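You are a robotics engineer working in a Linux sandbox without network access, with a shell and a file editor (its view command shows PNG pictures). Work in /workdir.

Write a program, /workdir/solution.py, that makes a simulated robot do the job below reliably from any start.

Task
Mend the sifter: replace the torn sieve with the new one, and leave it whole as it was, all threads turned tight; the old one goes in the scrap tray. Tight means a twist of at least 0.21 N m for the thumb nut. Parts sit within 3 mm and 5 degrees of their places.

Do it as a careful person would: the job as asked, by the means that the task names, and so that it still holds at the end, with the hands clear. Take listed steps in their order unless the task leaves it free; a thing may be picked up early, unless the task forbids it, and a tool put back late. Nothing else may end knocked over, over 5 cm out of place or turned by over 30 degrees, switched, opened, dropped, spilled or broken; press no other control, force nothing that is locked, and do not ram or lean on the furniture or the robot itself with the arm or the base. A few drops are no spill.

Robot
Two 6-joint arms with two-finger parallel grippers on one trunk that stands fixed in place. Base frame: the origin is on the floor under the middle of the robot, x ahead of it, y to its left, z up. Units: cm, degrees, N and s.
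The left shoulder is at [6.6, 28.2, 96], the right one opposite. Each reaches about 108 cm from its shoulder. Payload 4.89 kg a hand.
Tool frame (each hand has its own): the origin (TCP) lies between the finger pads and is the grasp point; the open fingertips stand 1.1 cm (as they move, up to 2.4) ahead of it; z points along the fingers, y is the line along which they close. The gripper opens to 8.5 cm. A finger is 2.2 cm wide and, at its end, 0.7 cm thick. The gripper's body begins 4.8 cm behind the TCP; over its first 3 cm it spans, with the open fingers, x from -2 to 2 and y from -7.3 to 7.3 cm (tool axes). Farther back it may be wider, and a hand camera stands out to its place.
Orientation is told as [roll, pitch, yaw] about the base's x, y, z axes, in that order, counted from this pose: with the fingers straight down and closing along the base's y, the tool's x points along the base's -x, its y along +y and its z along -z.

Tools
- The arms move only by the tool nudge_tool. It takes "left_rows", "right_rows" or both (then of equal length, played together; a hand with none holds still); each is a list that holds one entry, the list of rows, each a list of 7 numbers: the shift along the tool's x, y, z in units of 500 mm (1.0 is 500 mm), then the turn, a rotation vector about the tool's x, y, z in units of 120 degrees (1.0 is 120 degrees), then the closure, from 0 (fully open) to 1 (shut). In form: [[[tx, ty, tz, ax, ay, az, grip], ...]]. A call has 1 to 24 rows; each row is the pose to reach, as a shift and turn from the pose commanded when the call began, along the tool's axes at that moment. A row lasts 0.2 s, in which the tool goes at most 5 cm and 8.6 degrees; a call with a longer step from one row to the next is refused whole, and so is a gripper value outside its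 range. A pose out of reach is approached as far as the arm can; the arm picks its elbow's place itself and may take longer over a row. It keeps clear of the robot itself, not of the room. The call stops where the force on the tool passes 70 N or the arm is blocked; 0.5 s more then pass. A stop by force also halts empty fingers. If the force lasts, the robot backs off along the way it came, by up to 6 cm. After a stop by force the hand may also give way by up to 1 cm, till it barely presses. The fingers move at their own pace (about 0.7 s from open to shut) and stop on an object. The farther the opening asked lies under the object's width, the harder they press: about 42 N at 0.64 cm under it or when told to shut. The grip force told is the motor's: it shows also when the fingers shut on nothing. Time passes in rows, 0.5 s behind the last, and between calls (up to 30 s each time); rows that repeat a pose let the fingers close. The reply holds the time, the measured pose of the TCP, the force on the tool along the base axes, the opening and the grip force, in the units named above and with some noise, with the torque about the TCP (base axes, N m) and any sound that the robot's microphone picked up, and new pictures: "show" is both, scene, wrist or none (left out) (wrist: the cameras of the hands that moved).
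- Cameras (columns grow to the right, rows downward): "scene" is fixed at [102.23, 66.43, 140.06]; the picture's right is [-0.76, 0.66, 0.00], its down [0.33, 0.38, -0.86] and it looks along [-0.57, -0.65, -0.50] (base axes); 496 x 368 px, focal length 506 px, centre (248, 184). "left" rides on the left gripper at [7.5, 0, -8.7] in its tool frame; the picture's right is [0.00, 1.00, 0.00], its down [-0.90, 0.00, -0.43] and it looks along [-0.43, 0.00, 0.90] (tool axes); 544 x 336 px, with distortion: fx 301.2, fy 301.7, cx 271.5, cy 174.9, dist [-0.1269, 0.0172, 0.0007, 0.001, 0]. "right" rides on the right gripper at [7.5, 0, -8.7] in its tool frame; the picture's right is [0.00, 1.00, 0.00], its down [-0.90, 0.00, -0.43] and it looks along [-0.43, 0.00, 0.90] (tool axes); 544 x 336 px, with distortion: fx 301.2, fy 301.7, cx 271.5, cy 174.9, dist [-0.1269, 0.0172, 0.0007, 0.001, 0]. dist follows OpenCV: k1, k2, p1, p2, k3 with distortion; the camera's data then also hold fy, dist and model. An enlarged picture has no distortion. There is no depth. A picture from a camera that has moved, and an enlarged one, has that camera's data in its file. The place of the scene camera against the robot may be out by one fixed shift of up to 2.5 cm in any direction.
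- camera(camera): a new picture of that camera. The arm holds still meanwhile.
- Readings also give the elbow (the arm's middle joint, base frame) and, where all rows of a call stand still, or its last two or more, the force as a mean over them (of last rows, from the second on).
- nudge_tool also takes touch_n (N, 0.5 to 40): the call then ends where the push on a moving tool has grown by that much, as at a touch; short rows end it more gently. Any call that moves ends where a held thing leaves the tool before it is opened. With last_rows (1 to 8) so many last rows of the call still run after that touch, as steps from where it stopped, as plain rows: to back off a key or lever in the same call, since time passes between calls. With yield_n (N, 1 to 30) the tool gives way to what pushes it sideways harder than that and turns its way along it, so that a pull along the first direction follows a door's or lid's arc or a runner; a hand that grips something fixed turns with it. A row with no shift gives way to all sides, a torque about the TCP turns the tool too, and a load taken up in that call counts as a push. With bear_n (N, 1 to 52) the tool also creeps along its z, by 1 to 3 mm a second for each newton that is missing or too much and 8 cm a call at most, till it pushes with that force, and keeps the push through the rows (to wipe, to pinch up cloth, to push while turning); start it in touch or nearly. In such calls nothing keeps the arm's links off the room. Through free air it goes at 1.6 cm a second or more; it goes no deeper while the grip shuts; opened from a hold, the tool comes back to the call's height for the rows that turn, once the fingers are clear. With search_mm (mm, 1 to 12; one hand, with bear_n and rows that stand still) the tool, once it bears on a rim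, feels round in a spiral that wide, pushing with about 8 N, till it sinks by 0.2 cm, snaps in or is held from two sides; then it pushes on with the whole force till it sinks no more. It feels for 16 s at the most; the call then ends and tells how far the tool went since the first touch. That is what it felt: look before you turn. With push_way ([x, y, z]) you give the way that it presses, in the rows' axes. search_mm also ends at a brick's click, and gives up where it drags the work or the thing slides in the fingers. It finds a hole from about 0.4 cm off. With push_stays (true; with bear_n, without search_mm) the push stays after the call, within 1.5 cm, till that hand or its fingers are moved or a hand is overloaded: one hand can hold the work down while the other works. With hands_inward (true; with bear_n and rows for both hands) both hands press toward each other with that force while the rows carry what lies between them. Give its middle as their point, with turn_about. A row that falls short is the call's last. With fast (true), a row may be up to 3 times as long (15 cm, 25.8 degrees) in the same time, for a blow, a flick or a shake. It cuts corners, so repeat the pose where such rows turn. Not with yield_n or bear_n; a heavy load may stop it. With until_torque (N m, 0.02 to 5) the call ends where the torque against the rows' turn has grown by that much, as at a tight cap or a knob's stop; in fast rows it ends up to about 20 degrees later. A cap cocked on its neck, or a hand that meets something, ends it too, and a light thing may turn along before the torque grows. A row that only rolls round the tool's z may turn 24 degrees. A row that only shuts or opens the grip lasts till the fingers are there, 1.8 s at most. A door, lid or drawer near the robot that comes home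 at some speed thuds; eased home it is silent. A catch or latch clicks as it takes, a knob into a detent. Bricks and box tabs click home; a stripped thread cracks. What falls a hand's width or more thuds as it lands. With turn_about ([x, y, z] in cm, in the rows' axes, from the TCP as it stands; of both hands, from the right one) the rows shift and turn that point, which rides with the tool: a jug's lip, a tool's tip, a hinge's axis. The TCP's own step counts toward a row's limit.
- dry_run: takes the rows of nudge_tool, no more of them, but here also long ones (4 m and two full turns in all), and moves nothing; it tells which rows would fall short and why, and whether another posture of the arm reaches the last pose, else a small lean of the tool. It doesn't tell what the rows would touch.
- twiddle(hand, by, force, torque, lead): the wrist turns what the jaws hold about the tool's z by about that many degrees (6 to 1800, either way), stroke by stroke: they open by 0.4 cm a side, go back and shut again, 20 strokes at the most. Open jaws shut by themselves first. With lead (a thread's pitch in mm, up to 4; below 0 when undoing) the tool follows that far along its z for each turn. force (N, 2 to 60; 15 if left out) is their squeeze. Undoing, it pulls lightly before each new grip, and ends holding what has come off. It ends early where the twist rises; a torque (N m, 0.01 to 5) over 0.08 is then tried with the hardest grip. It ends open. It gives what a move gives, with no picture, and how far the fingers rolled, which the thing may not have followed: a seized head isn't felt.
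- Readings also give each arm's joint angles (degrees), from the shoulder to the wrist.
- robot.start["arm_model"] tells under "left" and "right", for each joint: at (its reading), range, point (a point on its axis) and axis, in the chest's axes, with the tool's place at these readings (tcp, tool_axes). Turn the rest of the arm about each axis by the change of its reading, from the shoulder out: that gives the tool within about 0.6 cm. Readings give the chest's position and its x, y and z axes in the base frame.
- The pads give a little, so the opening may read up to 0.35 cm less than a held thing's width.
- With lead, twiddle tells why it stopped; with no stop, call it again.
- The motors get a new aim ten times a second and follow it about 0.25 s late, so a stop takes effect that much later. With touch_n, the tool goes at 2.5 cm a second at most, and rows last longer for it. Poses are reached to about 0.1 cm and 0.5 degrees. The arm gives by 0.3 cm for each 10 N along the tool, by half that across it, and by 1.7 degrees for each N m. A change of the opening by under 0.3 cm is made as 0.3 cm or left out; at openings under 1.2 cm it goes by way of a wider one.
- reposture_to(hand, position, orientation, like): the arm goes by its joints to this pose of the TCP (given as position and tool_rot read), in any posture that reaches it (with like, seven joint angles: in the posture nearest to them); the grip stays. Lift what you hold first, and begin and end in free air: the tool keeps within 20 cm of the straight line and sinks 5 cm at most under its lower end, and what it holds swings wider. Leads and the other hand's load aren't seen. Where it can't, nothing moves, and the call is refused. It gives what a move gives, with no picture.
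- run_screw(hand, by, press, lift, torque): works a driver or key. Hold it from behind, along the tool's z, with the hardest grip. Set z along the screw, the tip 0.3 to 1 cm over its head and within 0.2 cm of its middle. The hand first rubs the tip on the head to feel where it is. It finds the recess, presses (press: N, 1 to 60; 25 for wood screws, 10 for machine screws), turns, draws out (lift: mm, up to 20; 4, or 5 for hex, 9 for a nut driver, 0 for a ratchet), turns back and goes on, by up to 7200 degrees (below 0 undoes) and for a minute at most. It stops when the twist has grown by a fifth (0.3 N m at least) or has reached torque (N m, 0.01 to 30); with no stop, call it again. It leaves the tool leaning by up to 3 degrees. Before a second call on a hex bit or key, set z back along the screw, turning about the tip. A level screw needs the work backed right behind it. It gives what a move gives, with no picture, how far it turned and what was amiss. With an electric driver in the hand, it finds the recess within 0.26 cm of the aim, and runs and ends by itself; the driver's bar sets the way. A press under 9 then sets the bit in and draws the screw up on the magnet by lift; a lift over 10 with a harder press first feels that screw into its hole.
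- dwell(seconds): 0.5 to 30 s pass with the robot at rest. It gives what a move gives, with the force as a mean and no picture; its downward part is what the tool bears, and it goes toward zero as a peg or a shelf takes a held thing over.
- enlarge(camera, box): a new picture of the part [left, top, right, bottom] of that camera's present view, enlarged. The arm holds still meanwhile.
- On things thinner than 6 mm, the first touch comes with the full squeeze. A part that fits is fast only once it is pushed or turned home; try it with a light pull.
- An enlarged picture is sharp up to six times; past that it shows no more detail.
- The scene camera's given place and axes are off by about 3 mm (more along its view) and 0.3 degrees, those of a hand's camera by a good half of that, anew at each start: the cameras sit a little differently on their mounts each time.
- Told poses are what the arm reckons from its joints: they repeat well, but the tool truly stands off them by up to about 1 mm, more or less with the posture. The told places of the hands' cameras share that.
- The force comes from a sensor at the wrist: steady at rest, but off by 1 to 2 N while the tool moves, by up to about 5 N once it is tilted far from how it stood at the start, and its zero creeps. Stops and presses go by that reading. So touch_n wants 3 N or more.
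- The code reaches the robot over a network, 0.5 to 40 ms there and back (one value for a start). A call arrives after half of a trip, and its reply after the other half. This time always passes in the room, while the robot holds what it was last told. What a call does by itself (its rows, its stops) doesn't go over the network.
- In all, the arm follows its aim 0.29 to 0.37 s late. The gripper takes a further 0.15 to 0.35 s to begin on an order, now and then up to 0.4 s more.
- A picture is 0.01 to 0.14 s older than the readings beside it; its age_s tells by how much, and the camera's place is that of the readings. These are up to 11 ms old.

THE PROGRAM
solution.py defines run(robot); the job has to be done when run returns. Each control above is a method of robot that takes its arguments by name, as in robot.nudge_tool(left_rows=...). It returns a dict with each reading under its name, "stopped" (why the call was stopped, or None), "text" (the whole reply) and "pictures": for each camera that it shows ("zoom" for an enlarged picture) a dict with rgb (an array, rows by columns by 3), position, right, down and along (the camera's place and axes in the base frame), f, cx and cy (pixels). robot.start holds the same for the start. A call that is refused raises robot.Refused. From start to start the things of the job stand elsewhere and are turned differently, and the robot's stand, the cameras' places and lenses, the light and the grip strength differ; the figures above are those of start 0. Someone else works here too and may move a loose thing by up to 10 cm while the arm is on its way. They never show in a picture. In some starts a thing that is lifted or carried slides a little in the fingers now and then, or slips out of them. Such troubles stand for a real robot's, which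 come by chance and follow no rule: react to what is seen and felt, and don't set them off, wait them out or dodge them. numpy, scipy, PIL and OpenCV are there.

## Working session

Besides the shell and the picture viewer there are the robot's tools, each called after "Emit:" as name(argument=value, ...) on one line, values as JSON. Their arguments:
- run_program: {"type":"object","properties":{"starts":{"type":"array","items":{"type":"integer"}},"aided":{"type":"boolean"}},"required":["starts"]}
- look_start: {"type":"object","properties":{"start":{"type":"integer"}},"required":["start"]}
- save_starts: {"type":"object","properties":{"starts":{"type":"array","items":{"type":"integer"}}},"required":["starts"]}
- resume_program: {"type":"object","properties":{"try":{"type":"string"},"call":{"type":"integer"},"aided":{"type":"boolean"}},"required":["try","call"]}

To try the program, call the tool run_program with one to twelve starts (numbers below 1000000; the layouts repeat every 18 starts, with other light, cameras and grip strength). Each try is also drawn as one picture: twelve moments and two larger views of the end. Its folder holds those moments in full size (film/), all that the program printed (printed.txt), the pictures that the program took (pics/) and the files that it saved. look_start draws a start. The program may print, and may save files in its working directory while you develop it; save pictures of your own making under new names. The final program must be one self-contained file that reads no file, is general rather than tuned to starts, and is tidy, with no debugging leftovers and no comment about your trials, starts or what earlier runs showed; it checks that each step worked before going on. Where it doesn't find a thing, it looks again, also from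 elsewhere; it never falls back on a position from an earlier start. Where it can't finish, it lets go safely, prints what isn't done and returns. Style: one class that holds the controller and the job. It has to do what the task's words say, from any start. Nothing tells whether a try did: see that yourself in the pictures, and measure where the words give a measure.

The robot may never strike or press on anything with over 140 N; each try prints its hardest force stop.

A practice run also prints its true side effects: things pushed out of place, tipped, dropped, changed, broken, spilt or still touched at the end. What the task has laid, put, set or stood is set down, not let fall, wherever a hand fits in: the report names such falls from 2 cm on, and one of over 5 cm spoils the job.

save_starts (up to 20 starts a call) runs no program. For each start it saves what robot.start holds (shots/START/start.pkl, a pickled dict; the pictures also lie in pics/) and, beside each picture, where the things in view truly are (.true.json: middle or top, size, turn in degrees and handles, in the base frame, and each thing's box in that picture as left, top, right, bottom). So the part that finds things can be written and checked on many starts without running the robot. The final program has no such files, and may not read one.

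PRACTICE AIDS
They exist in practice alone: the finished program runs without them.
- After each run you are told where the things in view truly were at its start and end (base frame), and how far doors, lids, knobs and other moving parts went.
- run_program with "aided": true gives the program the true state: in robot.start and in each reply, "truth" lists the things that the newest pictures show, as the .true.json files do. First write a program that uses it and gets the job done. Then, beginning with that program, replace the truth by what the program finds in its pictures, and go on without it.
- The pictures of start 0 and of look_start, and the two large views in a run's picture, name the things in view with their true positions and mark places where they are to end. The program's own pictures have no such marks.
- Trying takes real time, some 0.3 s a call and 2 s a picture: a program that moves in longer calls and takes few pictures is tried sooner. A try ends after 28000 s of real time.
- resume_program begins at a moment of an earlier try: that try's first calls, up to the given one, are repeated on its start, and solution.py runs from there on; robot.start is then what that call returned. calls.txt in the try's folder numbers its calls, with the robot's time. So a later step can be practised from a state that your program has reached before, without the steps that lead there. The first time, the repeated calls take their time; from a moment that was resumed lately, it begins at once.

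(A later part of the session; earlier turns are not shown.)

```bash
cd /workdir; cat src/3_handling.py src/4_finding.py
```

```text
    # ---- Picking up and setting down

    def _fetch(self, part, places, choices, relay=True):
        """Pick a part up so that it can be set down at one of the places."""
        for _ in range(5):
            if self.held is part:
                return
            plan = self._plan(part, places, choices)
            if plan is None and relay:
                self._reserve(part, self.arms)
                self._park(part)
            elif plan is None:
                self._block(part)
                part.lost = not part.mounted
                self._make_room(part)
                raise InterruptedError(f"no grip suits the {part.name} and its spot")
            else:
                arm, grip, part.pose = plan
                self._use(arm)
                if self._reach_for(part, grip):
                    self._pick_up(part, grip)
        if self.held is not part:
            part.lost = not part.mounted
            raise InterruptedError(f"the {part.name} is not where it was seen")

    def _make_room(self, part):
        """If a part can't be gripped as it lies, move its nearest neighbour that can."""
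        def free(thing):
            turns = self._turns(thing.pose, thing.shape.period)
            return self._plan(thing, turns, self._choices(thing)) is not None

        others = [other for other in (*self.nuts, self.bar, self.lid, self.upper, self.new)
                  if not other.mounted and self._apart(other.pose, part.pose) < 15 and free(other)]
        if others and not free(part):
            other = min(others, key=lambda other: self._apart(other.pose, part.pose))
            other.spot = None
            self._park(other)

    def _pick_up(self, part, grip):
        """Close the fingers on a part and lift it. Only a picture tells where they hold the bar."""
        self._close_on(part, part.shape.squeeze)
        self._take(part, grip)
        resting = part.mounted or math.isclose(part.pose[2, 3], TABLE + part.shape.height)
        if not self._gauge(resting) and resting and part is self.bar and self._is_central(grip):
            self._back_off(part, self._hand(), f"the {part.name} is not held by its middle")
        self._lift()

    def _take(self, part, grip):
        self.held, self.grip, self.bias = part, grip, np.eye(4)

    def _tip_over(self, nut):
        """Turn a nut that does not lie upright by a quarter turn, and set it down so."""
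        before = nut.shape
        after = nut.lies[[lie is before for lie in nut.lies].index(True) - 1]
        quarter = after.lie @ inv(before.lie)
        self._reserve(nut, [self._nearest_arm(nut)])
        spot = self._at_height(nut.spot, TABLE + after.height)
        places = [place @ quarter for place in self._turns(spot, 0)]
        self._fetch(nut, places, [(arm, self._make_grip(before, lean, yaw)) for arm in self.arms
                                  for lean, yaw in ((55, 0), (35, 180))])
        nut.shape, self.grip, self.bias = after, quarter @ self.grip, np.eye(4)
        self._attempt(f"turn the {nut.name} over", self._park, nut)
        if nut.shape is nut.lies[0]:
            self._examine(nut, nut.shape, nut.pose)

    def _reach_for(self, part, grip):
        """Bring the open fingers round a part. False if it turns out to be elsewhere."""
        def differ(first, second):
            return self._apart(first, second) > 1.0 or norm((first - second)[:3, :3]) > 0.3

        if self.arm.correction is None:
            self._calibrate(part)
        aim = part.pose @ grip
        self._travel(self._hover(aim), part.shape.opening + (part.pose[2, 2] < 0.95))
        self._sight(part, from_here=True)
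        goal = part.pose @ grip
        if differ(aim, goal):
            return False
        if differ(self._hand(), goal):
            self._travel(self._hover(goal))
        if self._lower(goal) > 0.25:
            self._back_off(part, goal, f"the fingers do not get round the {part.name}")
        return True

    def _close_on(self, part, opening):
        self._set_opening(opening)
        if not self._grips(part):
            self._back_off(part, self._hand(), f"the fingers have missed the {part.name}")

    def _back_off(self, part, hand, reason):
        """Leave a grip that has failed. It is avoided from now on, and a loose part sought anew."""
        self.snags.append(hand)
        part.lost = not part.mounted
        self._release()
        raise InterruptedError(reason)

    def _grips(self, part):
        width, nominal = self._reading("grip_width"), part.shape.width
        return self._reading("grip_force") > 5 and max(0.15, nominal - 0.5) < width < nominal + 0.6

    def _lift(self):
        """Draw the held part straight up, and leave it if it sticks."""
        part, start = self.held, self._hand()
        clear = self._at_height(start, min(start[2, 3] + 3.0, self._hover(start)[2, 3]))
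        if self._follow([clear], 1.0, hold=0, touch_n=12):
            self._follow([start])
            self._release()
            raise InterruptedError(f"the {part.name} sticks")
        part.mounted = False
        self._leave_nook()
        self._travel(self._hover(self._hand()))

    def _leave_nook(self):
        """Take a nut that has fallen beside a rod out from under the bar."""
        load = self._hand() @ inv(self.grip)
        for nut in self.nuts:
            away = (load - self.stand @ nut.seat)[:2, 3]
            if norm(away) < 4.0 and load[2, 3] < TOP_RIM:
                self._follow([self._pose(*away * (4.5 / norm(away) - 1)) @ self._hand()])

    def _set_down(self, place, lead_in=0.0):
        """Lower the held part on to a place until it bears. Returns how far above it stays."""
        self._travel(self._hover(place @ self.grip))
        self._gauge()
        goal = place @ self.grip
        if self._ease(self.arm, goal, self.held) == -math.inf:
            raise InterruptedError(f"the {self.held.name} lies too askew in the fingers")
        self._travel(self._hover(goal))
        if self._lower(goal, lead_in + 0.8, 1.2) > 0.2 and lead_in:
            self._follow([self._pose(z=-0.5) @ goal], 0.1, hold=0, touch_n=7)
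        self._gauge()
        rim = self._ring(self.held.shape.radius + max(self.held.shape.centres))[0]
        return self._apply(self._hand() @ inv(self.grip), rim)[:, 2].max() - place[2, 3]

    def _lower(self, goal, slow=0.4, beyond=0.0):
        """Go straight down to a pose or past it, but only until something is felt."""
        if self._apart(self._hand(), goal) > 4.0:
            raise InterruptedError("the arm has fallen short")
        for z, step, force in ((slow, 2.0, 6), (-beyond, 0.12, 4)):
            above = self._at_height(goal, self._hand()[2, 3])
            if self._follow([above, self._pose(z=z) @ goal], step, hold=0, touch_n=force):
                break
        return self._hand()[2, 3] - goal[2, 3]

    def _release(self):
        """Open the fingers a little and rise clear."""
        part, self.held = self.held, None
        if part:
            part.pose = self._resting(self._hand() @ inv(self.grip))
        self._set_opening(min(FULL_OPENING, self._reading("grip_width") + 1.3))
        self._travel(self._hover(self._hand()))

    def _resting(self, pose):
        return self._with_yaw(pose, self._values(pose)[5])

    # ---- Finding things

    def _sweep(self):
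        """Wide pictures from high over the working arm's side of the table."""
        for x, y, z in ((40, 40, 120), (62, 50, 118), (76, 30, 114), (58, 22, 120),
                        (44, 8, 120), (66, 0, 114)):
            self._travel(self._pose(x, y * self.arm.side, z), FULL_OPENING)
            yield self._picture()

    def _sight(self, thing, reach=1.5, from_here=False):
        """Bring a thing's pose up to date."""
        seen = self._observe(thing.shape, thing.pose) if from_here else None
        if seen is None:
            seen = self._inspect(thing.shape, thing.pose, reach)
        tolerance = 1.0 if self.arm.correction is None else 0.35
        if thing.mounted and (seen is None or self._apart(seen, thing.pose) > tolerance):
            self._sight_stand()
            seen = self._inspect(thing.shape, thing.pose)
        if seen is None:
            thing.lost = not thing.mounted
            raise InterruptedError(f"the {thing.name} is not where it was")
        thing.pose = seen

    def _confirm(self, part, place, tolerance):
        """Check that a part lies where it was set down."""
        seen = self._observe(part.shape, place)
        if seen is None or self._apart(seen, place) > tolerance:
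            seen = self._inspect(part.shape, place)
        part.pose, part.lost = place if seen is None else seen, seen is None
        if seen is None or self._apart(seen, place) > tolerance:
            raise InterruptedError(f"the {part.name} is not seen in its place")

    def _search(self, thing):
        """Find a thing that was dropped or moved: round where it last was, then anywhere."""
        near = self._at_height(self._resting(thing.pose), TABLE + thing.shape.height)
        tried = []

        def views():
            for height, turn in ((28, 0), (36, 120), (36, 120)):
                self._take_stance(thing.shape, near, height, turn)
                yield self._picture()
            for arm in sorted(self.arms, key=lambda arm: arm is not self.arm):
                if arm is self.arm or not self.held:
                    self._use(arm)
                    yield from self._sweep()

        for view in views():
            for shape, pose in self._glimpses(view, thing):
                if all(norm((pose - other)[:3, 2:] * (5, 1)) > 2.0 for other in tried):
                    if self._examine(thing, shape, pose):
                        return
                    tried.append(pose)
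        raise RuntimeError(f"the {thing.name} is nowhere to be seen")

    def _glimpses(self, view, thing):
        """How a picture may show a thing on the table or on the sifter, the likeliest first."""
        floors = [(self._centre_of(view, TABLE), min(0.7 * (view.pose[2, 3] - TABLE), 35)),
                  (self._pose(*thing.pose[:2, 3], TABLE), HEAP_REACH)]
        floors += [(self._at_height(self.stand, self._top_part().seat[2, 3] - depth), HEAP_REACH)
                   for depth in (0.7, 3.5)]
        fits = [(self._apart(pose, thing.pose) / 100 - support, shape, pose)
                for shape in thing.lies for floor, reach in floors for pose, support in
                self._detect(view, shape, self._pose(z=shape.height) @ floor, reach, True)
                if not self._is_another(thing, pose)]
        return [(shape, pose) for _, shape, pose in sorted(fits, key=lambda fit: fit[0])
                if any(self._posture(arm, self._resting(pose)).spare > -12 for arm in self.arms)]

    def _top_part(self):
        return next(thing for thing in self.things if thing.mounted and thing.seat[0, 3] == 0)

    def _is_another(self, thing, pose):
        """Whether a sighting is of a known thing that looks alike, as the lid's knob does a nut."""
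        return any(math.dist(other.pose[:3, 3], pose[:3, 3]) < 2.0 for other in self.things
                   if other is not thing and other is not self.held
                   and (abs(other.shape.radius - thing.shape.radius) < 0.1
                        or other is self.lid and thing is not self.bar))

    def _examine(self, thing, shape, near):
        """Look closely at what may be a lost thing, and if it is, note how it lies."""
        floor = near[2, 3] - shape.height
        floor = TABLE if floor < TABLE + 2.5 else floor
        guesses = [(lie, self._at_height(self._resting(near), floor + lie.height))
                   for lie in thing.lies] + [(shape, near)] * bool(near[2, 2] < 0.97)
        for turn in (0, 120):
            self._take_stance(shape, near, 9, turn)
            view = self._picture(self._apply(near, self._hull(shape, 2.0)))
            fits = [(support + 0.1 * (lie is self.shapes["upturned nut"]), lie, pose)
                    for lie, guess in guesses
                    for pose, support in self._detect(view, lie, guess, 2.0, True)
                    if support >= BEYOND_DOUBT and not self._is_another(thing, pose)
                    and (thing.seat[0, 3] == 0 or self._is_plain(view, lie, pose))]
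            if fits:
                _, thing.shape, thing.pose = max(fits, key=lambda fit: fit[0])
                thing.lost = False
                return True
        return False

    def _is_plain(self, view, shape, pose):
        """Whether a sighting has a nut's plain surface. Any outline finds edges in a mesh."""
        contrast = norm(np.concatenate(self._gradients(view, 0.8), axis=-1), axis=-1)
        probes = self._apply(pose, np.r_[0.7 * shape.probes, 1.3 * shape.probes])
        plain = self._coloured(view, shape.colour) & (contrast < 0.14)
        return self._sample(plain, self._project(view, probes)).mean() > 0.55

    def _rod_mark(self, nut):
        """What shows at the top of a nut's rod, and its pose."""
        if nut.mounted:
            return nut.shape, nut.pose
        shape = self.shapes["rod in bar" if self.bar.mounted else "bare rod"]
        return shape, self._at_height(self.stand @ nut.seat, ROD_TOP)

    def _sight_stand(self):
        """Bring the stand's pose up to date from its two rods."""
        for turn in (0, 120, 120, 120):
            ends = [self._inspect(*self._rod_mark(nut)) for nut in self.nuts]
            stand = self._pair(*([] if end is None else [(end, 1)] for end in ends))
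            if stand is not None:
                return self._set_stand(stand)
            top = self._top_part()
            self._take_stance(top.shape, top.pose, 16, turn)
            view = self._picture()
            for middle, _ in self._detect(view, top.shape, self.stand @ top.seat, 14)[:1]:
                stand = self._pair(*(
                    [fit for fit in self._detect(view, shape, self._at_height(middle, end[2, 3]), 9)
                     if abs(self._apart(fit[0], middle) - ROD_OFFSET) < 0.6]
                    for shape, end in map(self._rod_mark, self.nuts)))
                self._set_stand(self._at_height(middle, 0) if stand is None else stand)
        raise InterruptedError("the rods of the stand are not in sight")

    def _pair(self, firsts, seconds):
        """The stand's pose from the best two sightings that lie as far apart as its rods."""
        axis = (1, 0) if self.stand is None else self.stand[:2, 0]
        pairs = [(p + q, a[:2, 3], b[:2, 3]) for a, p in firsts for b, q in seconds
                 if abs(self._apart(a, b) - 2 * ROD_OFFSET) < 0.6 and (b - a)[:2, 3] @ axis >= 0]
        if not pairs:
            return None
        _, a, b = max(pairs, key=lambda pair: pair[0])
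        return self._pose(*(a + b) / 2, yaw=math.degrees(math.atan2(*(b - a)[::-1])))

    def _set_stand(self, stand):
        self.stand = stand
        for thing in self.things:
            if thing.mounted:
                z = (thing.seat if thing.pose is None else thing.pose)[2, 3]
                thing.pose = self._at_height(stand @ thing.seat, z)

    def _inspect(self, shape, near, reach=1.5):
        """The pose of a thing close to where it is expected, from one of two sides; or None."""
        for turn in (0, 90):
            self._take_stance(shape, near, 2 + 2 * reach, turn)
            if (seen := self._observe(shape, near, reach)) is not None:
                return seen
        return None

    def _observe(self, shape, near, reach=1.5):
        """The pose of a thing close to where it is expected, from where the hand is; or None."""
        view = self._picture(self._apply(near, self._hull(shape, reach)))
        seen = self._detect(view, shape, near, reach)
        return seen[0][0] if seen and seen[0][1] >= CLEARLY_SEEN else None

    def _gauge(self, resting=False):
        """Measure how the held part lies in the fingers. Tells if the picture shows it there.

        While the part still rests, its pose is known. What the picture is out by then is taken
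        off all later measurements.
        """
        part, hand = self.held, self._hand()
        expected = hand @ inv(self.grip) @ inv(self.bias)
        view = self._picture(self._apply(expected, self._hull(part.shape, 0.6)), hide_held=False)
        freedom = (0.3, 0.1, 0.3, 1.5, 3.0, 1.0)
        pose, support = self._best_fit(view, part.shape, [expected], freedom)
        if resting:
            bias = inv(pose) @ part.pose
            if support >= BEYOND_DOUBT and all(np.abs(self._values(bias)) < LARGEST_BIAS):
                self.bias, self.grip = bias, inv(part.pose) @ hand
            return support >= CLEARLY_SEEN
        if support < BEYOND_DOUBT + 0.04:
            slides = itertools.product((0, -0.5, 0.5), (0, -0.6, 0.6), (0, -8, 8))
            starts = [expected @ self._pose(x=x, z=z, pitch=pitch) for x, z, pitch in slides]
            pose, support = self._best_fit(view, part.shape, starts, freedom)
        if support >= BEYOND_DOUBT:
            self.grip = inv(pose @ self.bias) @ hand
        return support >= CLEARLY_SEEN

    def _calibrate(self, thing):
        """Find how the camera sits on its mount, from views of one thing from all round."""
        arm = self.arm
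        self._travel(self._hover(self._hand()), FULL_OPENING)
        self._sight(thing)
        toward = (arm.base - thing.pose[:3, 3]) * (1, 1, 0)
        heading = self._posture(arm, thing.pose).heading
        cameras, pixels = [], []
        for back, height, turn in ((3.5, 6, 150), (8, 12, 110), (3.5, 6, 50),
                                   (3.5, 6, -50), (8, 12, -110), (3.5, 6, -150)):
            position = thing.pose[:3, 3] + back * toward / norm(toward) + (0, 0, height)
            self._travel(self._within_reach(self._pose(*position, yaw=heading + turn)))
            view = self._picture(self._apply(thing.pose, self._hull(thing.shape, 1.0)))
            for pose, _ in self._detect(view, thing.shape, thing.pose, 1.0)[:1]:
                cameras.append(view)
                pixels.append(self._project(view, pose[:3, 3]))
        if len(cameras) < 4:
            raise InterruptedError(f"the {thing.name} shows in too few pictures")

        def errors(unknown):
            point = thing.pose[:3, 3] + (*unknown[6:], 0)
            misses = [unknown[:6] / (0.2, 0.2, 0.5, 0.2, 0.2, 0.2)]
            for camera, pixel in zip(cameras, pixels):
                moved = SimpleNamespace(**{**vars(camera),
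                                           "pose": camera.pose @ self._pose(*unknown[:6])})
                misses.append((self._project(moved, point) - pixel)
                              / self._scale(camera, thing.pose) / 0.015)
            return np.concatenate(misses)

        result = least_squares(errors, np.zeros(8), loss="soft_l1", f_scale=2.0)
        if np.abs(result.fun).max() > 10:
            raise InterruptedError(f"the views of the {thing.name} disagree")
        arm.correction = self._pose(*result.x[:6])

    def _map_table(self, views):
        """For each cell of the table's plane, the distance to its edge or to anything foreign."""
        cells, wood, seen = self._cells(), 0, 0
        stand = np.concatenate([self._apply(self._at_height(self.stand, z), self._ring(9.5)[0]
                                            * (1, 0.6, 1)) for z in (TABLE, NUT_TOP)])
        for view in views:
            self._mask(view, stand)
            pixels = self._project(view, cells)
            wood += self._sample(self._coloured(view, WOOD), pixels)
            seen += self._sample(view.free, pixels)
        bare = np.uint8((wood > 0.45 * seen) & (seen > 0.5))
        known = [self._columns(thing, thing.pose) for thing in (self.new, self.tray)]
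        for x, y, radius, _ in np.concatenate([self._stand_columns(2.5), *known]):
            bare[norm(cells[..., :2] - (x, y), axis=-1) < radius + 1.5] = 1
        bare = cv2.morphologyEx(bare, cv2.MORPH_CLOSE, np.ones((3, 3), np.uint8))
        self.table_room = cv2.distanceTransform(bare, cv2.DIST_L2, 5) - 0.5

    @staticmethod
    def _cells():
        x, y = (corner + np.arange(size) for corner, size in zip(MAP_CORNER, MAP_SIZE))
        return np.stack(np.meshgrid(x, y, [TABLE]), axis=-1)[:, :, 0]
```

```bash
cd /workdir; cat src/5_planning.py src/6_motion.py
```

```text
    # ---- Planning

    def _choices(self, part, exact=False):
        """The arms and grips that may be used on a part.

        Unless it is to be fitted, they may lean far and lie off its middle, for reach or room.
        """
        leans = (0, 8, -8, 16, -16, 25, -25, 35, -35)[:3 if exact else None]
        return [(arm, self._pose(x=shift) @ self._make_grip(part.shape, lean, yaw, way))
                for shift in part.shape.shifts[:1 if exact else None] for lean in leans
                for arm in self.arms for yaw in (0, 180)
                for way in ((1, -1) if part.shape.pinch[0] else (1,))]

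    def _make_grip(self, shape, lean=0, yaw=0, way=1):
        """A grip that leans about the closing line and keeps the fingertips off the table."""
        side, depth = shape.pinch
        angle = math.radians(abs(lean))
        lowest = (FINGERTIP - PINCH) * math.cos(angle) + FINGER_WIDTH / 2 * math.sin(angle)
        depth = max(depth, lowest + 0.1 - shape.height)
        return self._pose(y=way * side, z=depth, pitch=lean) @ self._pose(z=PINCH, yaw=yaw)

    @staticmethod
    def _is_central(grip):
        return abs(grip[0, 3] - PINCH * grip[0, 2]) < 0.1

    def _turns(self, pose, period):
        """A pose turned by every multiple of a period; any turn will do for a round thing."""
        return [pose @ self._pose(yaw=yaw) for yaw in range(0, 360, period or 20)]

    def _plan(self, part, places, choices):
        """The easiest arm, grip and reading of the part's pose for a move to one of the places."""
        sources = [part.pose] if part.mounted else self._turns(part.pose, part.shape.period)
        best, plan = -math.inf, None
        for arm, grip in choices:
            lean = math.degrees(math.acos(min(1, grip[2, 2])))
            shifted = not self._is_central(grip)
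            cost = lean / 3 + 12 * shifted + 3 * (arm is not self.arm)
            if 10 - cost > best and not (part.mounted and (lean > 10 or shifted)):
                end, _ = self._easiest(arm, part, grip, places)
                start, source = self._easiest(arm, part, grip, sources, 1.5)
                if start + end - cost > best:
                    best, plan = start + end - cost, (arm, grip, source)
        return plan

    def _easiest(self, arm, part, grip, poses, bonus=0.0):
        """Score and pose of the easiest of a part's poses; the first one gets a bonus."""
        twist = self._posture(self.arm, self._hand()).twist
        scores = [self._ease(arm, pose @ grip, part) - bonus * (index > 0)
                  - abs(self._posture(arm, pose @ grip).twist - twist) / 300
                  for index, pose in enumerate(poses)]
        return max(scores), poses[int(np.argmax(scores))]

    def _plan_turning(self, nut):
        """The arm, grip and range of yaws that give the longest strokes on a nut's rod."""
        plans = []
        for arm, lean in itertools.product(self.arms, (0, 8, -8)):
            grip = self._make_grip(nut.lies[0], lean)
            seat = self.stand @ nut.seat
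            yaws = self._posture(arm, seat).heading + np.arange(-160, 161, 10)
            usable = [self._ease(arm, self._with_yaw(seat, yaw) @ grip, nut) > -math.inf
                      for yaw in yaws]
            for good, run in itertools.groupby(zip(usable, yaws), key=lambda pair: pair[0]):
                run = [yaw for _, yaw in run]
                if good and run[-1] - run[0] >= 80:
                    merit = run[-1] - run[0] - 10 * abs(lean) + (arm is self._nearest_arm(self.lid))
                    plans.append(SimpleNamespace(arm=arm, grip=grip, low=run[0], high=run[-1],
                                                 span=run[-1] - run[0], trim=np.zeros(3),
                                                 merit=merit))
        if not plans:
            raise RuntimeError(f"the {nut.name} is out of reach")
        return max(plans, key=lambda plan: plan.merit)

    def _nearest_arm(self, thing):
        """The first arm, unless only the other one has the thing within easy reach."""
        where = (self.stand if thing.mounted or thing.pose is None else thing.pose)[:2, 3]
        return min(self.arms, key=lambda arm: max(EASY_REACH, math.dist(arm.base[:2], where)))

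    def _reserve(self, part, arms):
        """Choose a spot of bare table for a part, near the stand and in reach of the arms."""
        cells = self._cells()[..., :2]
        room = self.table_room
        taken = [self._columns(other, pose) for other in self.things if other is not part
                 for pose in (other.pose, other.spot) if pose is not None]
        for x, y, radius, _ in np.concatenate([self._stand_columns(2.3), *taken]):
            room = np.minimum(room, norm(cells - (x, y), axis=-1) - radius)
        distance = norm(cells - self.stand[:2, 3], axis=-1)
        cost = distance - 1.2 * np.minimum(self.table_room - part.shape.radius, 12)
        for arm in arms:
            cost += 10 * np.maximum(norm(cells - arm.base[:2], axis=-1) - EASY_REACH, 0)
        best, part.spot = -math.inf, None
        for yaw in range(0, part.shape.period or 1, 15):
            axis = self._pose(yaw=yaw)[:2, 0]
            margin = np.min([self._sample(room, cells - MAP_CORNER + x * axis)
                             for x in part.shape.centres], axis=0) - part.shape.radius
            merit = np.where((distance > 18) & (margin > 2), 4 * np.minimum(margin, 4) - cost,
                             -math.inf)
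            if merit.max() > best:
                best, cell = merit.max(), cells.reshape(-1, 2)[merit.argmax()]
                part.spot = self._pose(*cell, TABLE + part.shape.height, yaw=yaw)
        if part.spot is None:
            raise RuntimeError(f"there is no room on the table for the {part.name}")

    def _block(self, part):
        """Give up a part's spot for good."""
        away = norm(self._cells()[..., :2] - part.spot[:2, 3], axis=-1)
        self.table_room, part.spot = np.minimum(self.table_room, away), None

    def _take_stance(self, shape, pose, height, turn):
        """Go where the camera sees a thing past the fingers and whatever they hold."""
        roll, pitch, yaw = self._values(self._hand())[3:]
        tilt = (roll, pitch) if self.held else (0, 0)
        camera = self._camera(self.arm.lens, self.arm.mount, np.eye(4))
        points = self._apply(pose, self._hull(shape, 0.3))
        twist = self._posture(self.arm, self._hand()).twist
        best, stance = -math.inf, None
        for change, x, y in itertools.product(range(-180, 180, 30), (-4, 0, 6, 14),
                                              (0, -4, 4, -8, 8, -13, 13)):
            hand = self._with_yaw(pose, yaw + turn + change) @ self._pose(-x, -y, height, *tilt)
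            offset = (hand @ self.arm.mount - pose)[:2, 3]
            cost = (abs(change) / 60 + math.hypot(x + 2, y) / 8
                    + norm(pose[:2, 2] - offset / max(norm(offset), 20)) * 8 * norm(pose[:2, 2]))
            if 10 - cost > best:
                hand = self._hover(hand)
                posture = self._posture(self.arm, hand)
                shown = self._sample(camera.free, self._project(camera, self._apply(
                    inv(hand), points))).mean()
                merit = 10 * shown - cost - abs(posture.twist - twist) / 300
                if posture.spare > 0.5 and abs(posture.twist) < WRIST_RANGE and merit > best:
                    best, stance = merit, hand
        if stance is not None:
            self._travel(stance)

    def _within_reach(self, pose, spare=1.0):
        """A safe pose at or above the given one, drawn toward the arm as far as need be."""
        toward = (self.arm.base - pose[:3, 3]) * (1, 1, 0)
        while self._posture(self.arm, self._hover(pose)).spare < spare:
            pose = self._pose(*0.3 * toward / norm(toward)) @ pose
        return self._hover(pose)

    def _ease(self, arm, pose, part):
        """How comfortably a hand works on a part at a pose, up to 5; minus infinity if it can't."""
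        posture = self._posture(arm, pose)
        if posture.spare < 0.3 or abs(posture.twist) > WRIST_RANGE or pose[2, 2] < 0.45:
            return -math.inf
        spare = self._posture(arm, self._hover(pose, arm=arm, part=part)).spare
        spheres = self._spheres(posture, pose, part.shape.opening)
        columns = [self._columns(other, other.pose) for other in self.things
                   if other is not part and other is not self.tray and other.pose is not None
                   and (other.seat is None or not other.mounted or not self._covers(other, part))]
        gap, dip = self._gaps(spheres, np.concatenate([self._stand_columns(), *columns]))
        clearance = np.min(gap[dip > 0], initial=2.5)
        if spare < 0.3 or clearance < 0.4 or min(spheres[:, 2] - spheres[:, 3]) < TABLE - 0.2:
            return -math.inf
        snags = sum(math.dist(pose[:3, 3], snag[:3, 3]) < 2.0
                    and abs(pose[:3, 1] @ snag[:3, 1]) > 0.85 for snag in self.snags)
        return min(spare, 2.5) + clearance - 15 * abs(pose[2, 1]) - 3 * snags

    @staticmethod
    def _covers(other, part):
        """Whether a thing has to come off before a part of the sifter can be handled."""
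        return other.seat[2, 3] > part.seat[2, 3]

    def _hover(self, pose, arm=None, part=None):
        """The given pose, raised as far as the hand and its load need to move sideways."""
        spheres = self._spheres(self._posture(arm or self.arm, pose), pose, 4.0)
        part = part or self.held
        if part:
            shape = part.shape
            load = (pose @ inv(self.grip) if part is self.held
                    else self._resting(pose) @ inv(self._make_grip(shape)))
            bottom = self._apply(load, self._hull(shape, 0.0))[:, 2].min()
            extent = shape.radius + max(shape.centres) + self._apart(load, pose)
            spheres = np.r_[spheres, [(*pose[:2, 3], bottom + extent, extent)]]
        columns = [(0, 0, math.inf, TABLE + 4.0)]
        if self.stand is not None:
            columns.append((*self.stand[:2, 3], ROD_OFFSET + 1.5, NUT_TOP))
        gap, dip = self._gaps(spheres, np.array(columns))
        return self._pose(z=max(0.0, (dip + 1.0 - 3 * np.maximum(gap - 2.0, 0)).max())) @ pose

    @staticmethod
    def _gaps(spheres, columns):
        """For each sphere and upright column, their level gap and how far the top overlaps."""
        gap = norm(spheres[:, None, :2] - columns[:, :2], axis=-1) - spheres[:, 3:] - columns[:, 2]
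        return gap, columns[:, 3] - spheres[:, 2:3] + spheres[:, 3:]

    def _spheres(self, posture, pose, opening):
        """The hand, its camera and the forearm as rows of x, y, z and radius."""
        spheres = [(-7.5, 0, 10, 3.0), (0, 0, 11, 4.6), (0, 0, 17, 4.6), (0, 0, HAND_LENGTH, 4.5)]
        for side in (-1, 1):
            spheres += [(0, side * (opening / 2 + 0.2), 1.1 - FINGERTIP, 1.1),
                        (0, side * (opening / 2 + 1.5), 2.5, 1.8), (0, side * 4.5, 6.5, 2.5)]
        spheres = np.array(spheres)
        return np.r_[np.c_[self._apply(pose, spheres[:, :3]), spheres[:, 3]],
                     np.c_[posture.links, np.full(len(posture.links), 4.5)]]

    def _columns(self, thing, pose):
        """A thing as rows of x, y, radius and top."""
        centres = self._apply(pose, [(x, 0, 0) for x in thing.shape.centres])
        return np.insert(centres, 2, thing.shape.radius, axis=1)

    def _stand_columns(self, margin=0.0):
        base = itertools.product(np.linspace(-9.4, 9.4, 17), np.linspace(-5.9, 5.9, 11))
        columns = np.array([(x, y, 0.7 + margin, TABLE + 1.8) for x, y in base]
                           + [(x, 0, 0.8, ROD_TOP - 0.8) for x in (-ROD_OFFSET, ROD_OFFSET)])
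        columns[:, :2] = self._apply(self.stand, columns[:, :3] * (1, 1, 0))[:, :2]
        return columns

    @staticmethod
    def _posture(arm, pose):
        """Spare reach, heading, wrist twist and points along the forearm for a hand's pose."""
        up = pose[:3, 2]
        wrist = pose[:3, 3] + HAND_LENGTH * up - arm.base
        heading = math.atan2(wrist[1], wrist[0]) + arm.side * math.asin(
            min(1, ARM_OFFSET / math.hypot(*wrist[:2])))
        across = np.array([-math.sin(heading), math.cos(heading), 0])
        forward = np.cross(across, up)
        bend = wrist - WRIST_LINK * forward / norm(forward)
        end = bend + arm.side * ARM_OFFSET * across
        length = norm(end)
        along = min(UPPER_ARM, (UPPER_ARM ** 2 - FOREARM ** 2 + length ** 2) / (2 * length))
        rise = math.sqrt(UPPER_ARM ** 2 - along ** 2)
        elbow = (end * along + np.cross(end, across) * rise) / length
        return SimpleNamespace(
            spare=UPPER_ARM + FOREARM - length, heading=math.degrees(heading),
            twist=math.degrees(math.atan2(-forward @ pose[:3, 1], forward @ pose[:3, 0])),
            links=arm.base + np.r_[np.linspace(bend, end, 3), np.linspace(end, elbow, 7)[1:]])

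    # ---- Motion

    def _use(self, arm):
        if arm is not self.arm:
            self._travel(self.arm.home)
            self.arm = arm

    def _travel(self, goal, opening=None):
        """Go to a pose over everything on the way, turning the way that the wrist allows."""
        hand = self._hand()
        start, end = self._values(hand), self._values(goal)
        first, last = self._posture(self.arm, hand), self._posture(self.arm, goal)
        turn = last.twist - first.twist + last.heading - first.heading
        end[5] = start[5] + turn + self._wrap(end[5] - start[5] - turn)
        step = 3.0 if self.held else 4.5
        count = math.ceil(max(norm((end - start)[:3]) / step, norm((end - start)[3:]) / 7.5, 1))
        path = [self._within_reach(self._pose(*values), 0.15)
                for values in np.linspace(start, end, count + 1)]
        if path[0][2, 3] > start[2] + 1.0:
            self._follow(path[:1], step, hold=0)
        if opening and not self.held:
            self.arm.opening = opening
        if stopped := self._follow([*path[1:], goal], step, hold=2):
            raise InterruptedError(stopped)

    def _follow(self, path, step=4.0, hold=1, **options):
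        """Go straight from the measured pose through the given ones. Returns why it stopped."""
        hand, poses = self._hand(), []
        for start, end in itertools.pairwise([hand, *path]):
            shift = (end - start)[:3, 3]
            turn = Rotation.from_matrix(start[:3, :3].T @ end[:3, :3]).as_rotvec()
            count = math.ceil(max(norm(shift) / step, math.degrees(norm(turn)) / 8) - 0.02)
            for share in np.linspace(0, 1, max(count, 1) + 1)[1:]:
                pose = self._pose(*shift * share) @ start
                pose[:3, :3] = start[:3, :3] @ Rotation.from_rotvec(turn * share).as_matrix()
                poses.append(inv(hand) @ pose)
        return self._play(poses + poses[-1:] * hold, **options)

    def _set_opening(self, opening):
        self.arm.opening = opening
        self._play([np.eye(4)] * 2)

    def _play(self, poses, **options):
        """Move through poses given in the hand's own frame. Returns why it stopped, if it did."""
        origin, closure = np.eye(4), 1 - self.arm.opening / FULL_OPENING
        for first in range(0, len(poses), 24):
            rows, turn = [], np.zeros(3)
            for pose in poses[first:first + 24]:
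                local = TOOL_AXES @ inv(origin) @ pose @ TOOL_AXES
                last, turn = turn, Rotation.from_matrix(local[:3, :3]).as_rotvec(degrees=True)
                if norm(turn - last) > 180:
                    turn *= 1 - 360 / norm(turn)
                rows.append(np.r_[local[:3, 3] / 50, turn / 120, closure].round(7).tolist())
            origin = pose
            self.state = self.robot.nudge_tool(**{f"{self.arm.name}_rows": [rows]}, **options)
            if self.held and not self._grips(self.held):
                part, self.held = self.held, None
                part.pose, part.mounted, part.lost = self._hand(), False, True
                raise InterruptedError(f"the {part.name} has slipped out of the fingers")
            if self.state["stopped"]:
                break
        return self.state["stopped"]

    def _reading(self, name):
        return self.state[f"{self.arm.name}_{name}"]

    def _hand(self):
        return self._pose(*self._reading("position"), *self._reading("tool_rot"))
```

```bash
cd /workdir; cat src/7_vision.py src/8_geom.py
```

```text
    # ---- Pictures

    def _picture(self, points=None, hide_held=True):
        """A picture from the working hand's camera, enlarged round the given points if it pays."""
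        arm, hand = self.arm, self._hand()
        camera = self._camera(arm.lens, hand @ arm.mount, hand)
        size = np.array(camera.free.shape[::-1])
        pixels = np.array([(0, 0), size]) if points is None else self._project(camera, points)
        low, high = (pixels.min(0) - 6).clip(0, size - 40), (pixels.max(0) + 6).clip(40, size)
        if all(high - low < 0.75 * size):
            box = np.r_[low, np.maximum(high, low + 40)].astype(int).tolist()
            picture = self.robot.enlarge(camera=arm.name, box=box)["pictures"]["zoom"]
        else:
            picture = self.robot.camera(camera=arm.name)["pictures"][arm.name]
        view = self._camera(picture, self._camera_pose(picture), hand, hide_held)
        if arm.gains is None:
            arm.gains = self._white_balance(camera, arm.lens["rgb"])
        rgb = np.float32(picture["rgb"] / 255 * arm.gains).clip(0, 1)
        view.image = rgb / rgb.mean()
        view.hsv = cv2.cvtColor(cv2.GaussianBlur(rgb, (0, 0), 1.2), cv2.COLOR_RGB2HSV)
        view.hsv[..., 0] = self._wrap(view.hsv[..., 0])
        view.glare = (picture["rgb"].max(-1) > 250) & (view.free > 0)
        return view

    @staticmethod
    def _white_balance(view, rgb):
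        """The gains that give the open fingers in a wide picture their true colour."""
        pixels = rgb[cv2.dilate(view.free, np.ones((15, 15), np.uint8)) == 0]
        gains = FINGER_COLOUR / pixels[pixels.sum(1) <= np.percentile(pixels.sum(1), 80)].mean(0)
        return gains / gains.mean()

    @staticmethod
    def _camera_pose(picture):
        pose = np.eye(4)
        pose[:3] = np.c_[picture["right"], picture["down"], picture["along"], picture["position"]]
        return pose

    def _camera(self, lens, told, hand, hide_held=True):
        """A calibrated camera, with a mask of what the fingers and their load leave free."""
        view = SimpleNamespace(
            pose=told if self.arm.correction is None else told @ self.arm.correction,
            focal=np.array([lens["f"], lens.get("fy", lens["f"])]),
            centre=np.array([lens["cx"], lens["cy"]]), dist=lens.get("dist", np.zeros(5)),
            free=np.ones(lens["rgb"].shape[:2], np.uint8))
        inner = self._reading("grip_width") / 2
        tip = FINGERTIP - (inner / 3.9) ** 3
        for side in (-1, 1):
            for half, ys, zs in ((1.15, (inner - 0.05, inner + 1.0), (-tip, 2.0)),
                                 (1.3, (inner + 0.3, inner + 2.0), (0.8, 3.0)),
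                                 (1.5, (inner + 0.8, 7.5), (3.0, 5.0))):
                box = [(x, side * y, z) for x in (-half, half) for y in ys for z in zs]
                self._mask(view, self._apply(hand, box))
        if self.held and hide_held:
            self._mask(view, self._apply(hand @ inv(self.grip), self._hull(self.held.shape, 0.2)))
        return view

    def _centre_of(self, view, z):
        """The place at a height that the middle of a picture shows."""
        return self._along_ray(view, self._pose(*view.pose[:3, 3] + view.pose[:3, 2]), z)

    def _along_ray(self, view, pose, z):
        """A pose moved along the line of sight to a height."""
        ray = pose[:3, 3] - view.pose[:3, 3]
        return self._pose(*ray * (z - pose[2, 3]) / ray[2]) @ pose

    def _at_known_height(self, view, shape, pose, z):
        """A fitted pose moved to a height, along the line of sight to what shows of the thing."""
        shown = self._outline(view, shape, pose)[2]
        middle = self._pose(*shape.edges[0][shown].sum(0) / max(shown.sum(), 1))
        return self._along_ray(view, pose @ middle, (pose @ middle - pose)[2, 3] + z) @ inv(middle)

    def _mask(self, view, points):
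        outline = cv2.convexHull(np.int32(self._project(view, points).clip(-9999, 9999)))
        cv2.fillConvexPoly(view.free, outline, 0)

    @staticmethod
    def _project(view, points):
        local = (points - view.pose[:3, 3]) @ view.pose[:3, :3]
        depth = np.maximum(local[..., 2], 0.5)
        x, y = local[..., 0] / depth, local[..., 1] / depth
        k1, k2, p1, p2, k3 = view.dist
        r2 = x * x + y * y
        radial = 1 + r2 * (k1 + r2 * (k2 + r2 * k3))
        return view.centre + view.focal * np.stack(
            [x * radial + 2 * p1 * x * y + p2 * (r2 + 2 * x * x),
             y * radial + 2 * p2 * x * y + p1 * (r2 + 2 * y * y)], axis=-1)

    @staticmethod
    def _sample(image, pixels):
        """Values of an image at the given pixels, and zero outside it."""
        grid = np.float32(pixels).clip(-9, 9999).reshape(-1, 2)
        padded = np.resize(grid, (len(grid) // 1024 + 1, 1024, 2))
        values = cv2.remap(np.float32(image), padded, None, cv2.INTER_LINEAR)
        return values.reshape(-1, *image.shape[2:])[:len(grid)].reshape(
            pixels.shape[:-1] + image.shape[2:])

    @staticmethod
    def _coloured(view, colour):
        return (cv2.inRange(view.hsv, *np.float32(colour)) > 0) & (view.free > 0)

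    @staticmethod
    def _scale(view, pose):
        """Pixels to a centimetre at a place."""
        return view.focal[0] / math.dist(view.pose[:3, 3], pose[:3, 3])

    @staticmethod
    def _gradients(view, blur):
        """The colour gradients to the right and downward, scaled to the height of a step."""
        image = cv2.GaussianBlur(view.image, (0, 0), blur)
        return [cv2.Sobel(image, -1, *order, scale=blur * 0.31) for order in ((1, 0), (0, 1))]

    def _edge_strength(self, gradients, pixels, normals, length=0.0):
        """Squared contrast across the given normals, and in all directions together.

        Taking the mean over a length of each edge leaves out fine patterns like a sieve's mesh.
        """
        along = normals[..., ::-1] * (1, -1)
        stretch = np.array([pixels + t * along for t in np.linspace(-0.5, 0.5, 7 if length else 1)
                            * length])
        gx, gy = (self._sample(gradient, stretch).mean(0) for gradient in gradients)
        across = gx * normals[..., :1] + gy * normals[..., 1:]
        return (across ** 2).mean(-1), (gx ** 2 + gy ** 2).mean(-1)

    def _outline(self, view, shape, poses):
        """Pixels, normals and visibility of a shape's edge points at one pose or at many."""
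        points = self._apply(poses, shape.edges[0])
        tangents, facing = (part @ poses[..., :3, :3].swapaxes(-1, -2) for part in shape.edges[1:])
        pixels = self._project(view, points)
        along = self._project(view, points + 0.01 * tangents) - pixels
        normals = along[..., ::-1] * (1, -1) / (norm(along, axis=-1)[..., None] + 1e-9)
        shown = (facing * (view.pose[:3, 3] - points)).sum(-1) >= 0
        return pixels, normals, shown & (self._sample(view.free, pixels) > 0.99)

    def _fit(self, view, shape, start, freedom, slack=None):
        """Pull a shape onto a picture's edges.

        freedom gives the expected error of start along and about its own axes (zero holds it).
        Returns the pose and the share of the outline that the picture bears out.
        """
        scale, free = self._scale(view, start), np.flatnonzero(freedom)
        gradients = self._gradients(view, max(0.8, 0.02 * scale))
        noise, prior = max(0.6, 0.02 * scale), np.diag(np.take(freedom, free) ** -2.0)
        change, probe = np.zeros(6), np.diag([0.01] * 3 + [0.1] * 3)
        for shrink in (1.0, 1.0, 0.7, 0.5, 0.35, 0.25, 0.25):
            reach = max(2.5, (slack or 2 * shape.step) * scale * shrink)
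            pose = start @ self._pose(*change)
            pixels, normals, shown = self._outline(view, shape, pose)
            offsets = np.arange(-math.ceil(reach) - 1, math.ceil(reach) + 2)
            across, total = self._edge_strength(
                gradients, pixels[:, None] + offsets[:, None] * normals[:, None], normals[:, None],
                2 * shape.step * scale)
            height = np.sqrt(across)
            before, middle, after = height[:, :-2], height[:, 1:-1], height[:, 2:]
            peaks = (middle > before) & (middle >= after) & (across > 0.7 * total)[:, 1:-1]
            merit = peaks * np.minimum(middle, 0.4) * np.exp(-(offsets[1:-1] / reach) ** 2)
            best = np.arange(len(pixels)), merit.argmax(1)
            bend = np.minimum(before - 2 * middle + after, -1e-9)[best]
            error = offsets[1:-1][best[1]] + ((before - after)[best] / (2 * bend)).clip(-1, 1)
            strength = middle[best] * peaks[best] * shown
            weight = strength ** 2 / (strength ** 2 + 0.01) / (1 + (2.5 * error / reach) ** 2)
            weight *= 20 / len(pixels) / noise ** 2
            nudged = np.array([start @ self._pose(*(change + probe[k])) for k in free])
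            moved = self._project(view, self._apply(nudged, shape.edges[0])) - pixels
            slope = (moved * normals).sum(-1) / probe[free, free][:, None]
            change[free] += np.linalg.solve((slope * weight) @ slope.T + prior,
                                            (slope * weight) @ error - prior @ change[free])
        borne_out = (strength > 0.04) & (np.abs(error) < max(1.2, 0.07 * scale))
        return start @ self._pose(*change), borne_out.sum() / max(shown.sum(), 0.5 * len(shown))

    def _detect(self, view, shape, near, reach, askew=False):
        """Things of a shape within reach of a pose, the clearest first.

        They are taken to have its height and tilt, unless they may lie askew.
        """
        found, turn = [], 5.0 if shape.period else 0
        for start, step in self._candidates(view, shape, near, reach, askew):
            z = start[2, 3]
            starts = [self._along_ray(view, start, z + error)
                      for error in ((0, -0.6, 0.6) if self.arm.correction is None else (0,))]
            if askew and shape is self.shapes["nut on edge"]:
                starts.append(start @ self._pose(x=-0.7, yaw=180))
            pose, support = self._best_fit(view, shape, starts, (1, 1, 0.3, 0, 0, turn), 2 * step)
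            found.append((self._at_known_height(view, shape, pose, z), support))
            if askew:
                fit = start, 0.0
                for spread in (1.0, 0.6, 0.4, 0.25)[:4 if reach < 3 else 2]:
                    starts = [self._along_ray(view, fit[0], fit[0][2, 3] + 1.3 * spread * rise)
                              @ self._pose(0, 0, 0, *np.multiply(tilt, spread))
                              for rise in (0, 1, -1) for tilt in TILTS]
                    fit = self._best_fit(view, shape, starts, (1, 1, 1.5, 10, 10, turn),
                                         3 * step * spread)
                lead = 0.1 if abs(fit[0][2, 3] - z) < 0.5 else 0.0
                on_table = math.isclose(z, TABLE + shape.height)
                if fit[1] > support + (lead if on_table else -0.03) and fit[0][2, 2] > 0.56:
                    found[-1] = fit
        return sorted((fit for fit in found if fit[1] >= GLIMPSED), key=lambda fit: -fit[1])

    def _best_fit(self, view, shape, starts, freedom, slack=None):
        """The best fit from several starts, of which the first is the likeliest.

        A middling fit may have caught on a neighbouring edge, so it is shaken a little.
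        """
        def best(fits):
            return max(fits, key=lambda fit: fit[1] + 0.04 * (fit is fits[0]))

        fit = best([self._fit(view, shape, start, freedom, slack) for start in starts])
        shakes = self._ring(shape.step, count=6)[0] if 0.4 < fit[1] < 0.88 else []
        return best([fit] + [self._fit(view, shape, fit[0] @ self._pose(*shake), freedom,
                                       0.6 * shape.step) for shake in shakes])

    def _candidates(self, view, shape, near, reach, askew):
        """The poses on a grid round a pose that suit a picture best, and the grid's step."""
        step = max(shape.step, 1.2 / self._scale(view, near), reach / 130)
        line = np.arange(-reach, reach + step, step)
        shifts = np.stack(np.meshgrid(line, line, [0]), axis=-1).reshape(-1, 3)
        if askew and (shape.radius < 4 or reach == HEAP_REACH):
            shifts = shifts[self._sample(self.table_room, (near[:3, 3] + shifts)[:, :2]
                                         - MAP_CORNER) > 0]
        coloured = self._coloured(view, shape.colour) | view.glare
        gradients = self._gradients(view, max(0.8, 0.6 * step * self._scale(view, near)))
        scores, best = np.full(len(shifts), -1.0), np.zeros((len(shifts), 4, 4))
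        for attitude in self._attitudes(shape, reach, askew):
            probes = shifts[:, None] + self._apply(near @ attitude, shape.probes)
            colour = self._sample(coloured, self._project(view, probes)).mean(1)
            likely = np.flatnonzero(colour > 0.6)
            for first in range(0, len(likely), 4000):
                batch = likely[first:first + 4000]
                poses = np.tile(near @ attitude, (len(batch), 1, 1))
                poses[:, :3, 3] += shifts[batch]
                pixels, normals, shown = self._outline(view, shape, poses)
                across, total = self._edge_strength(gradients, pixels, normals)
                score = ((2 * across - total) / (total + 0.02) * shown).mean(1)
                better = score > scores[batch]
                best[batch[better]], scores[batch[better]] = poses[better], score[better]
        for _ in range(6):
            if scores.max(initial=0) < 0.1:
                break
            index = scores.argmax()
            yield best[index], step
            scores[norm(shifts - shifts[index], axis=1) < 0.5 * shape.radius + step] = -1

    def _attitudes(self, shape, reach, askew):
        """The turns in which to look for a shape, and for a lost sieve or lid the tilts too."""
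        step = 30 // (shape.radius + max(shape.centres))
        turns = min(shape.period / 2, 180 if askew else 6 * reach) // step
        for turn in np.arange(-turns, turns + 1):
            yield self._pose(yaw=turn * step)
        if askew and reach == HEAP_REACH and shape.radius > 4:
            for tilt, yaw in itertools.product((25, 45), range(0, 360, 20)):
                angle = math.radians(tilt)
                rise = shape.radius * math.sin(angle) - shape.height * (1 - math.cos(angle))
                yield self._pose(z=rise, pitch=tilt, yaw=yaw)

    # ---- Geometry

    @staticmethod
    def _pose(x=0.0, y=0.0, z=0.0, roll=0.0, pitch=0.0, yaw=0.0):
        pose = np.eye(4)
        pose[:3, :3] = Rotation.from_euler("xyz", (roll, pitch, yaw), degrees=True).as_matrix()
        pose[:3, 3] = x, y, z
        return pose

    @staticmethod
    def _values(pose):
        """The six numbers that _pose takes."""
        return np.r_[pose[:3, 3], Rotation.from_matrix(pose[:3, :3]).as_euler("xyz", degrees=True)]

    @staticmethod
    def _apply(pose, points):
        return np.asarray(points) @ pose[..., :3, :3].swapaxes(-1, -2) + pose[..., None, :3, 3]

    @staticmethod
    def _apart(first, second):
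        """Level distance between two poses."""
        return math.dist(first[:2, 3], second[:2, 3])

    @staticmethod
    def _wrap(angle):
        return (angle + 180.0) % 360.0 - 180.0

    @staticmethod
    def _at_height(pose, z):
        pose = pose.copy()
        pose[2, 3] = z
        return pose

    def _with_yaw(self, pose, yaw):
        """An upright pose at the same place."""
        return self._pose(*pose[:3, 3], yaw=yaw)

    @staticmethod
    def _ring(radius, z=0.0, count=36, x=0.0, facing=0):
        """Points, tangents and the side from which each shows (outward 1, inward -1, any 0)."""
        angle = np.linspace(0, 2 * np.pi, count, endpoint=False) + 0.1
        out = np.c_[np.cos(angle), np.sin(angle), np.zeros(count)]
        return np.array([out * radius + (x, 0, z), np.cross((0, 0, 1), out), out * facing])

    @staticmethod
    def _rectangle(half_x, half_y, corner, spacing):
        """The straight parts of a level rectangle, laid out as in _ring."""
        rows = []
        for along, length, width in (((1, 0, 0), half_x, half_y), ((0, 1, 0), half_y, half_x)):
            along, across = np.array(along), np.cross((0, 0, 1), along)
            for t in np.linspace(corner - length, length - corner, round(2 * length / spacing)):
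                rows += [(along * t + across * side, along, (0, 0, 0)) for side in (-width, width)]
        return np.array(rows).swapaxes(0, 1)

    def _make_shapes(self):
        """What each kind of thing looks like, the room that it takes and how it is gripped."""
        ring, rectangle = self._ring, self._rectangle

        def shape(edges, probes, colour, step, radius, height, period=0, centres=(0,),
                  shifts=(0,), **more):
            return SimpleNamespace(
                edges=np.concatenate(edges, axis=1), probes=probes[0], colour=colour, step=step,
                radius=radius, height=height, period=period, centres=centres, shifts=shifts,
                **more)

        def nut(edges, probes, height, depth, period=0, **lie):
            return shape(edges, probes, GREY, 0.12, 1.5, height, period, shifts=(0, -0.7, 0.7),
                         pinch=(0.0, depth), width=2.95, squeeze=2.6, opening=4.6,
                         lie=self._pose(**lie))

        rim = [ring(5.02, 0, 48), ring(4.76, 0, 48), ring(4.68, -3.15, 48, facing=-1)]
        wall = dict(pinch=(4.85, -1.25), width=0.4, squeeze=0.0, opening=2.5)
        tip = [ring(0.275, 0, 24), ring(0.4, -0.125, 24, facing=-1)]
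        holes = [ring(0.48, 0, 24, x) for x in (-ROD_OFFSET, ROD_OFFSET)]
        arcs = [ring(radius, z, facing=1) @ self._pose(pitch=-90)[:3, :3]
                for radius, z in ((1.49, 0.2), (1.49, -0.9), (0.9, -1.4))]
        ends = [np.array([[(x, y, 0)], [(1, 0, 0)], [(0, 0, 0)]]) for y in (-1.49, 1.49)
                for x in np.linspace(-0.75, 0.05, 6)]
        for edge in arcs + ends:
            edge[0] -= (0, 0, 1.49)
        return {
            "nut": nut([ring(1.49), ring(0.415, 0, 24), ring(1.47, -1.1, 24, facing=1)],
                       ring(0.95, 0, 8), 1.6, -0.6),
            "nut on edge": nut(arcs + ends, ring(0.4, -0.1, 8, -0.35), 2.98, -1.49, 360,
                               x=0.2, z=-1.49, pitch=90),
            "upturned nut": nut([ring(1.49, -0.5), ring(0.9), ring(0.42, -0.1, 24),
                                 ring(1.47, -1.6, 24, facing=1)],
                                ring(0.95, -0.3, 8), 1.6, -0.75, z=-1.6, pitch=180),
            "bar": shape([rectangle(9.5, 1.3, 0.3, 0.8), *holes], ring(0.6, 0, 6), PALE, 0.25,
                         2.0, 1.4, 180, (-8, -4, 0, 4, 8), (0, -4, 4, -8.7, 8.7),
                         pinch=(0.0, -0.5), width=2.65, squeeze=2.15, opening=4.6),
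            "lid": shape([ring(1.47, -0.05), ring(4.88, -2.1), ring(5.03, -2.25)],
                         ring(0.8, 0, 8), GREY, 0.2, 5.05, 3.0,
                         pinch=(0.0, -0.8), width=3.0, squeeze=2.5, opening=4.8),
            "sieve": shape(rim, ring(1.5, -3.0, 8), GREY, 0.2, 5.0, 3.9, **wall),
            "torn sieve": shape(rim, ring(2.5, -3.0, 8), DULL, 0.2, 5.0, 3.9, **wall),
            "tray": shape([rectangle(7.5, 7.5, 1.5, 1.0)], ring(3.5, -2.6, 8), RED, 0.4,
                          9.5, 3.0, 90),
            "bare rod": shape([*tip, ring(0.76, -2.3, 24)], ring(0.1, 0, 3), GREY, 0.06, 0.8, 2.3),
            "rod in bar": shape([*tip, ring(0.5, -0.9, 24, facing=1)], ring(0.1, 0, 3), GREY,
                                0.06, 0.8, 0.9),
        }

    def _hull(self, shape, margin):
        """Points round the top and the bottom of a shape, in its own frame."""
        return np.concatenate([self._ring(shape.radius + margin, z, 12, x)[0]
                               for x in shape.centres for z in (0.0, -shape.height)])


def run(robot):
    SifterMender(robot).run()
```

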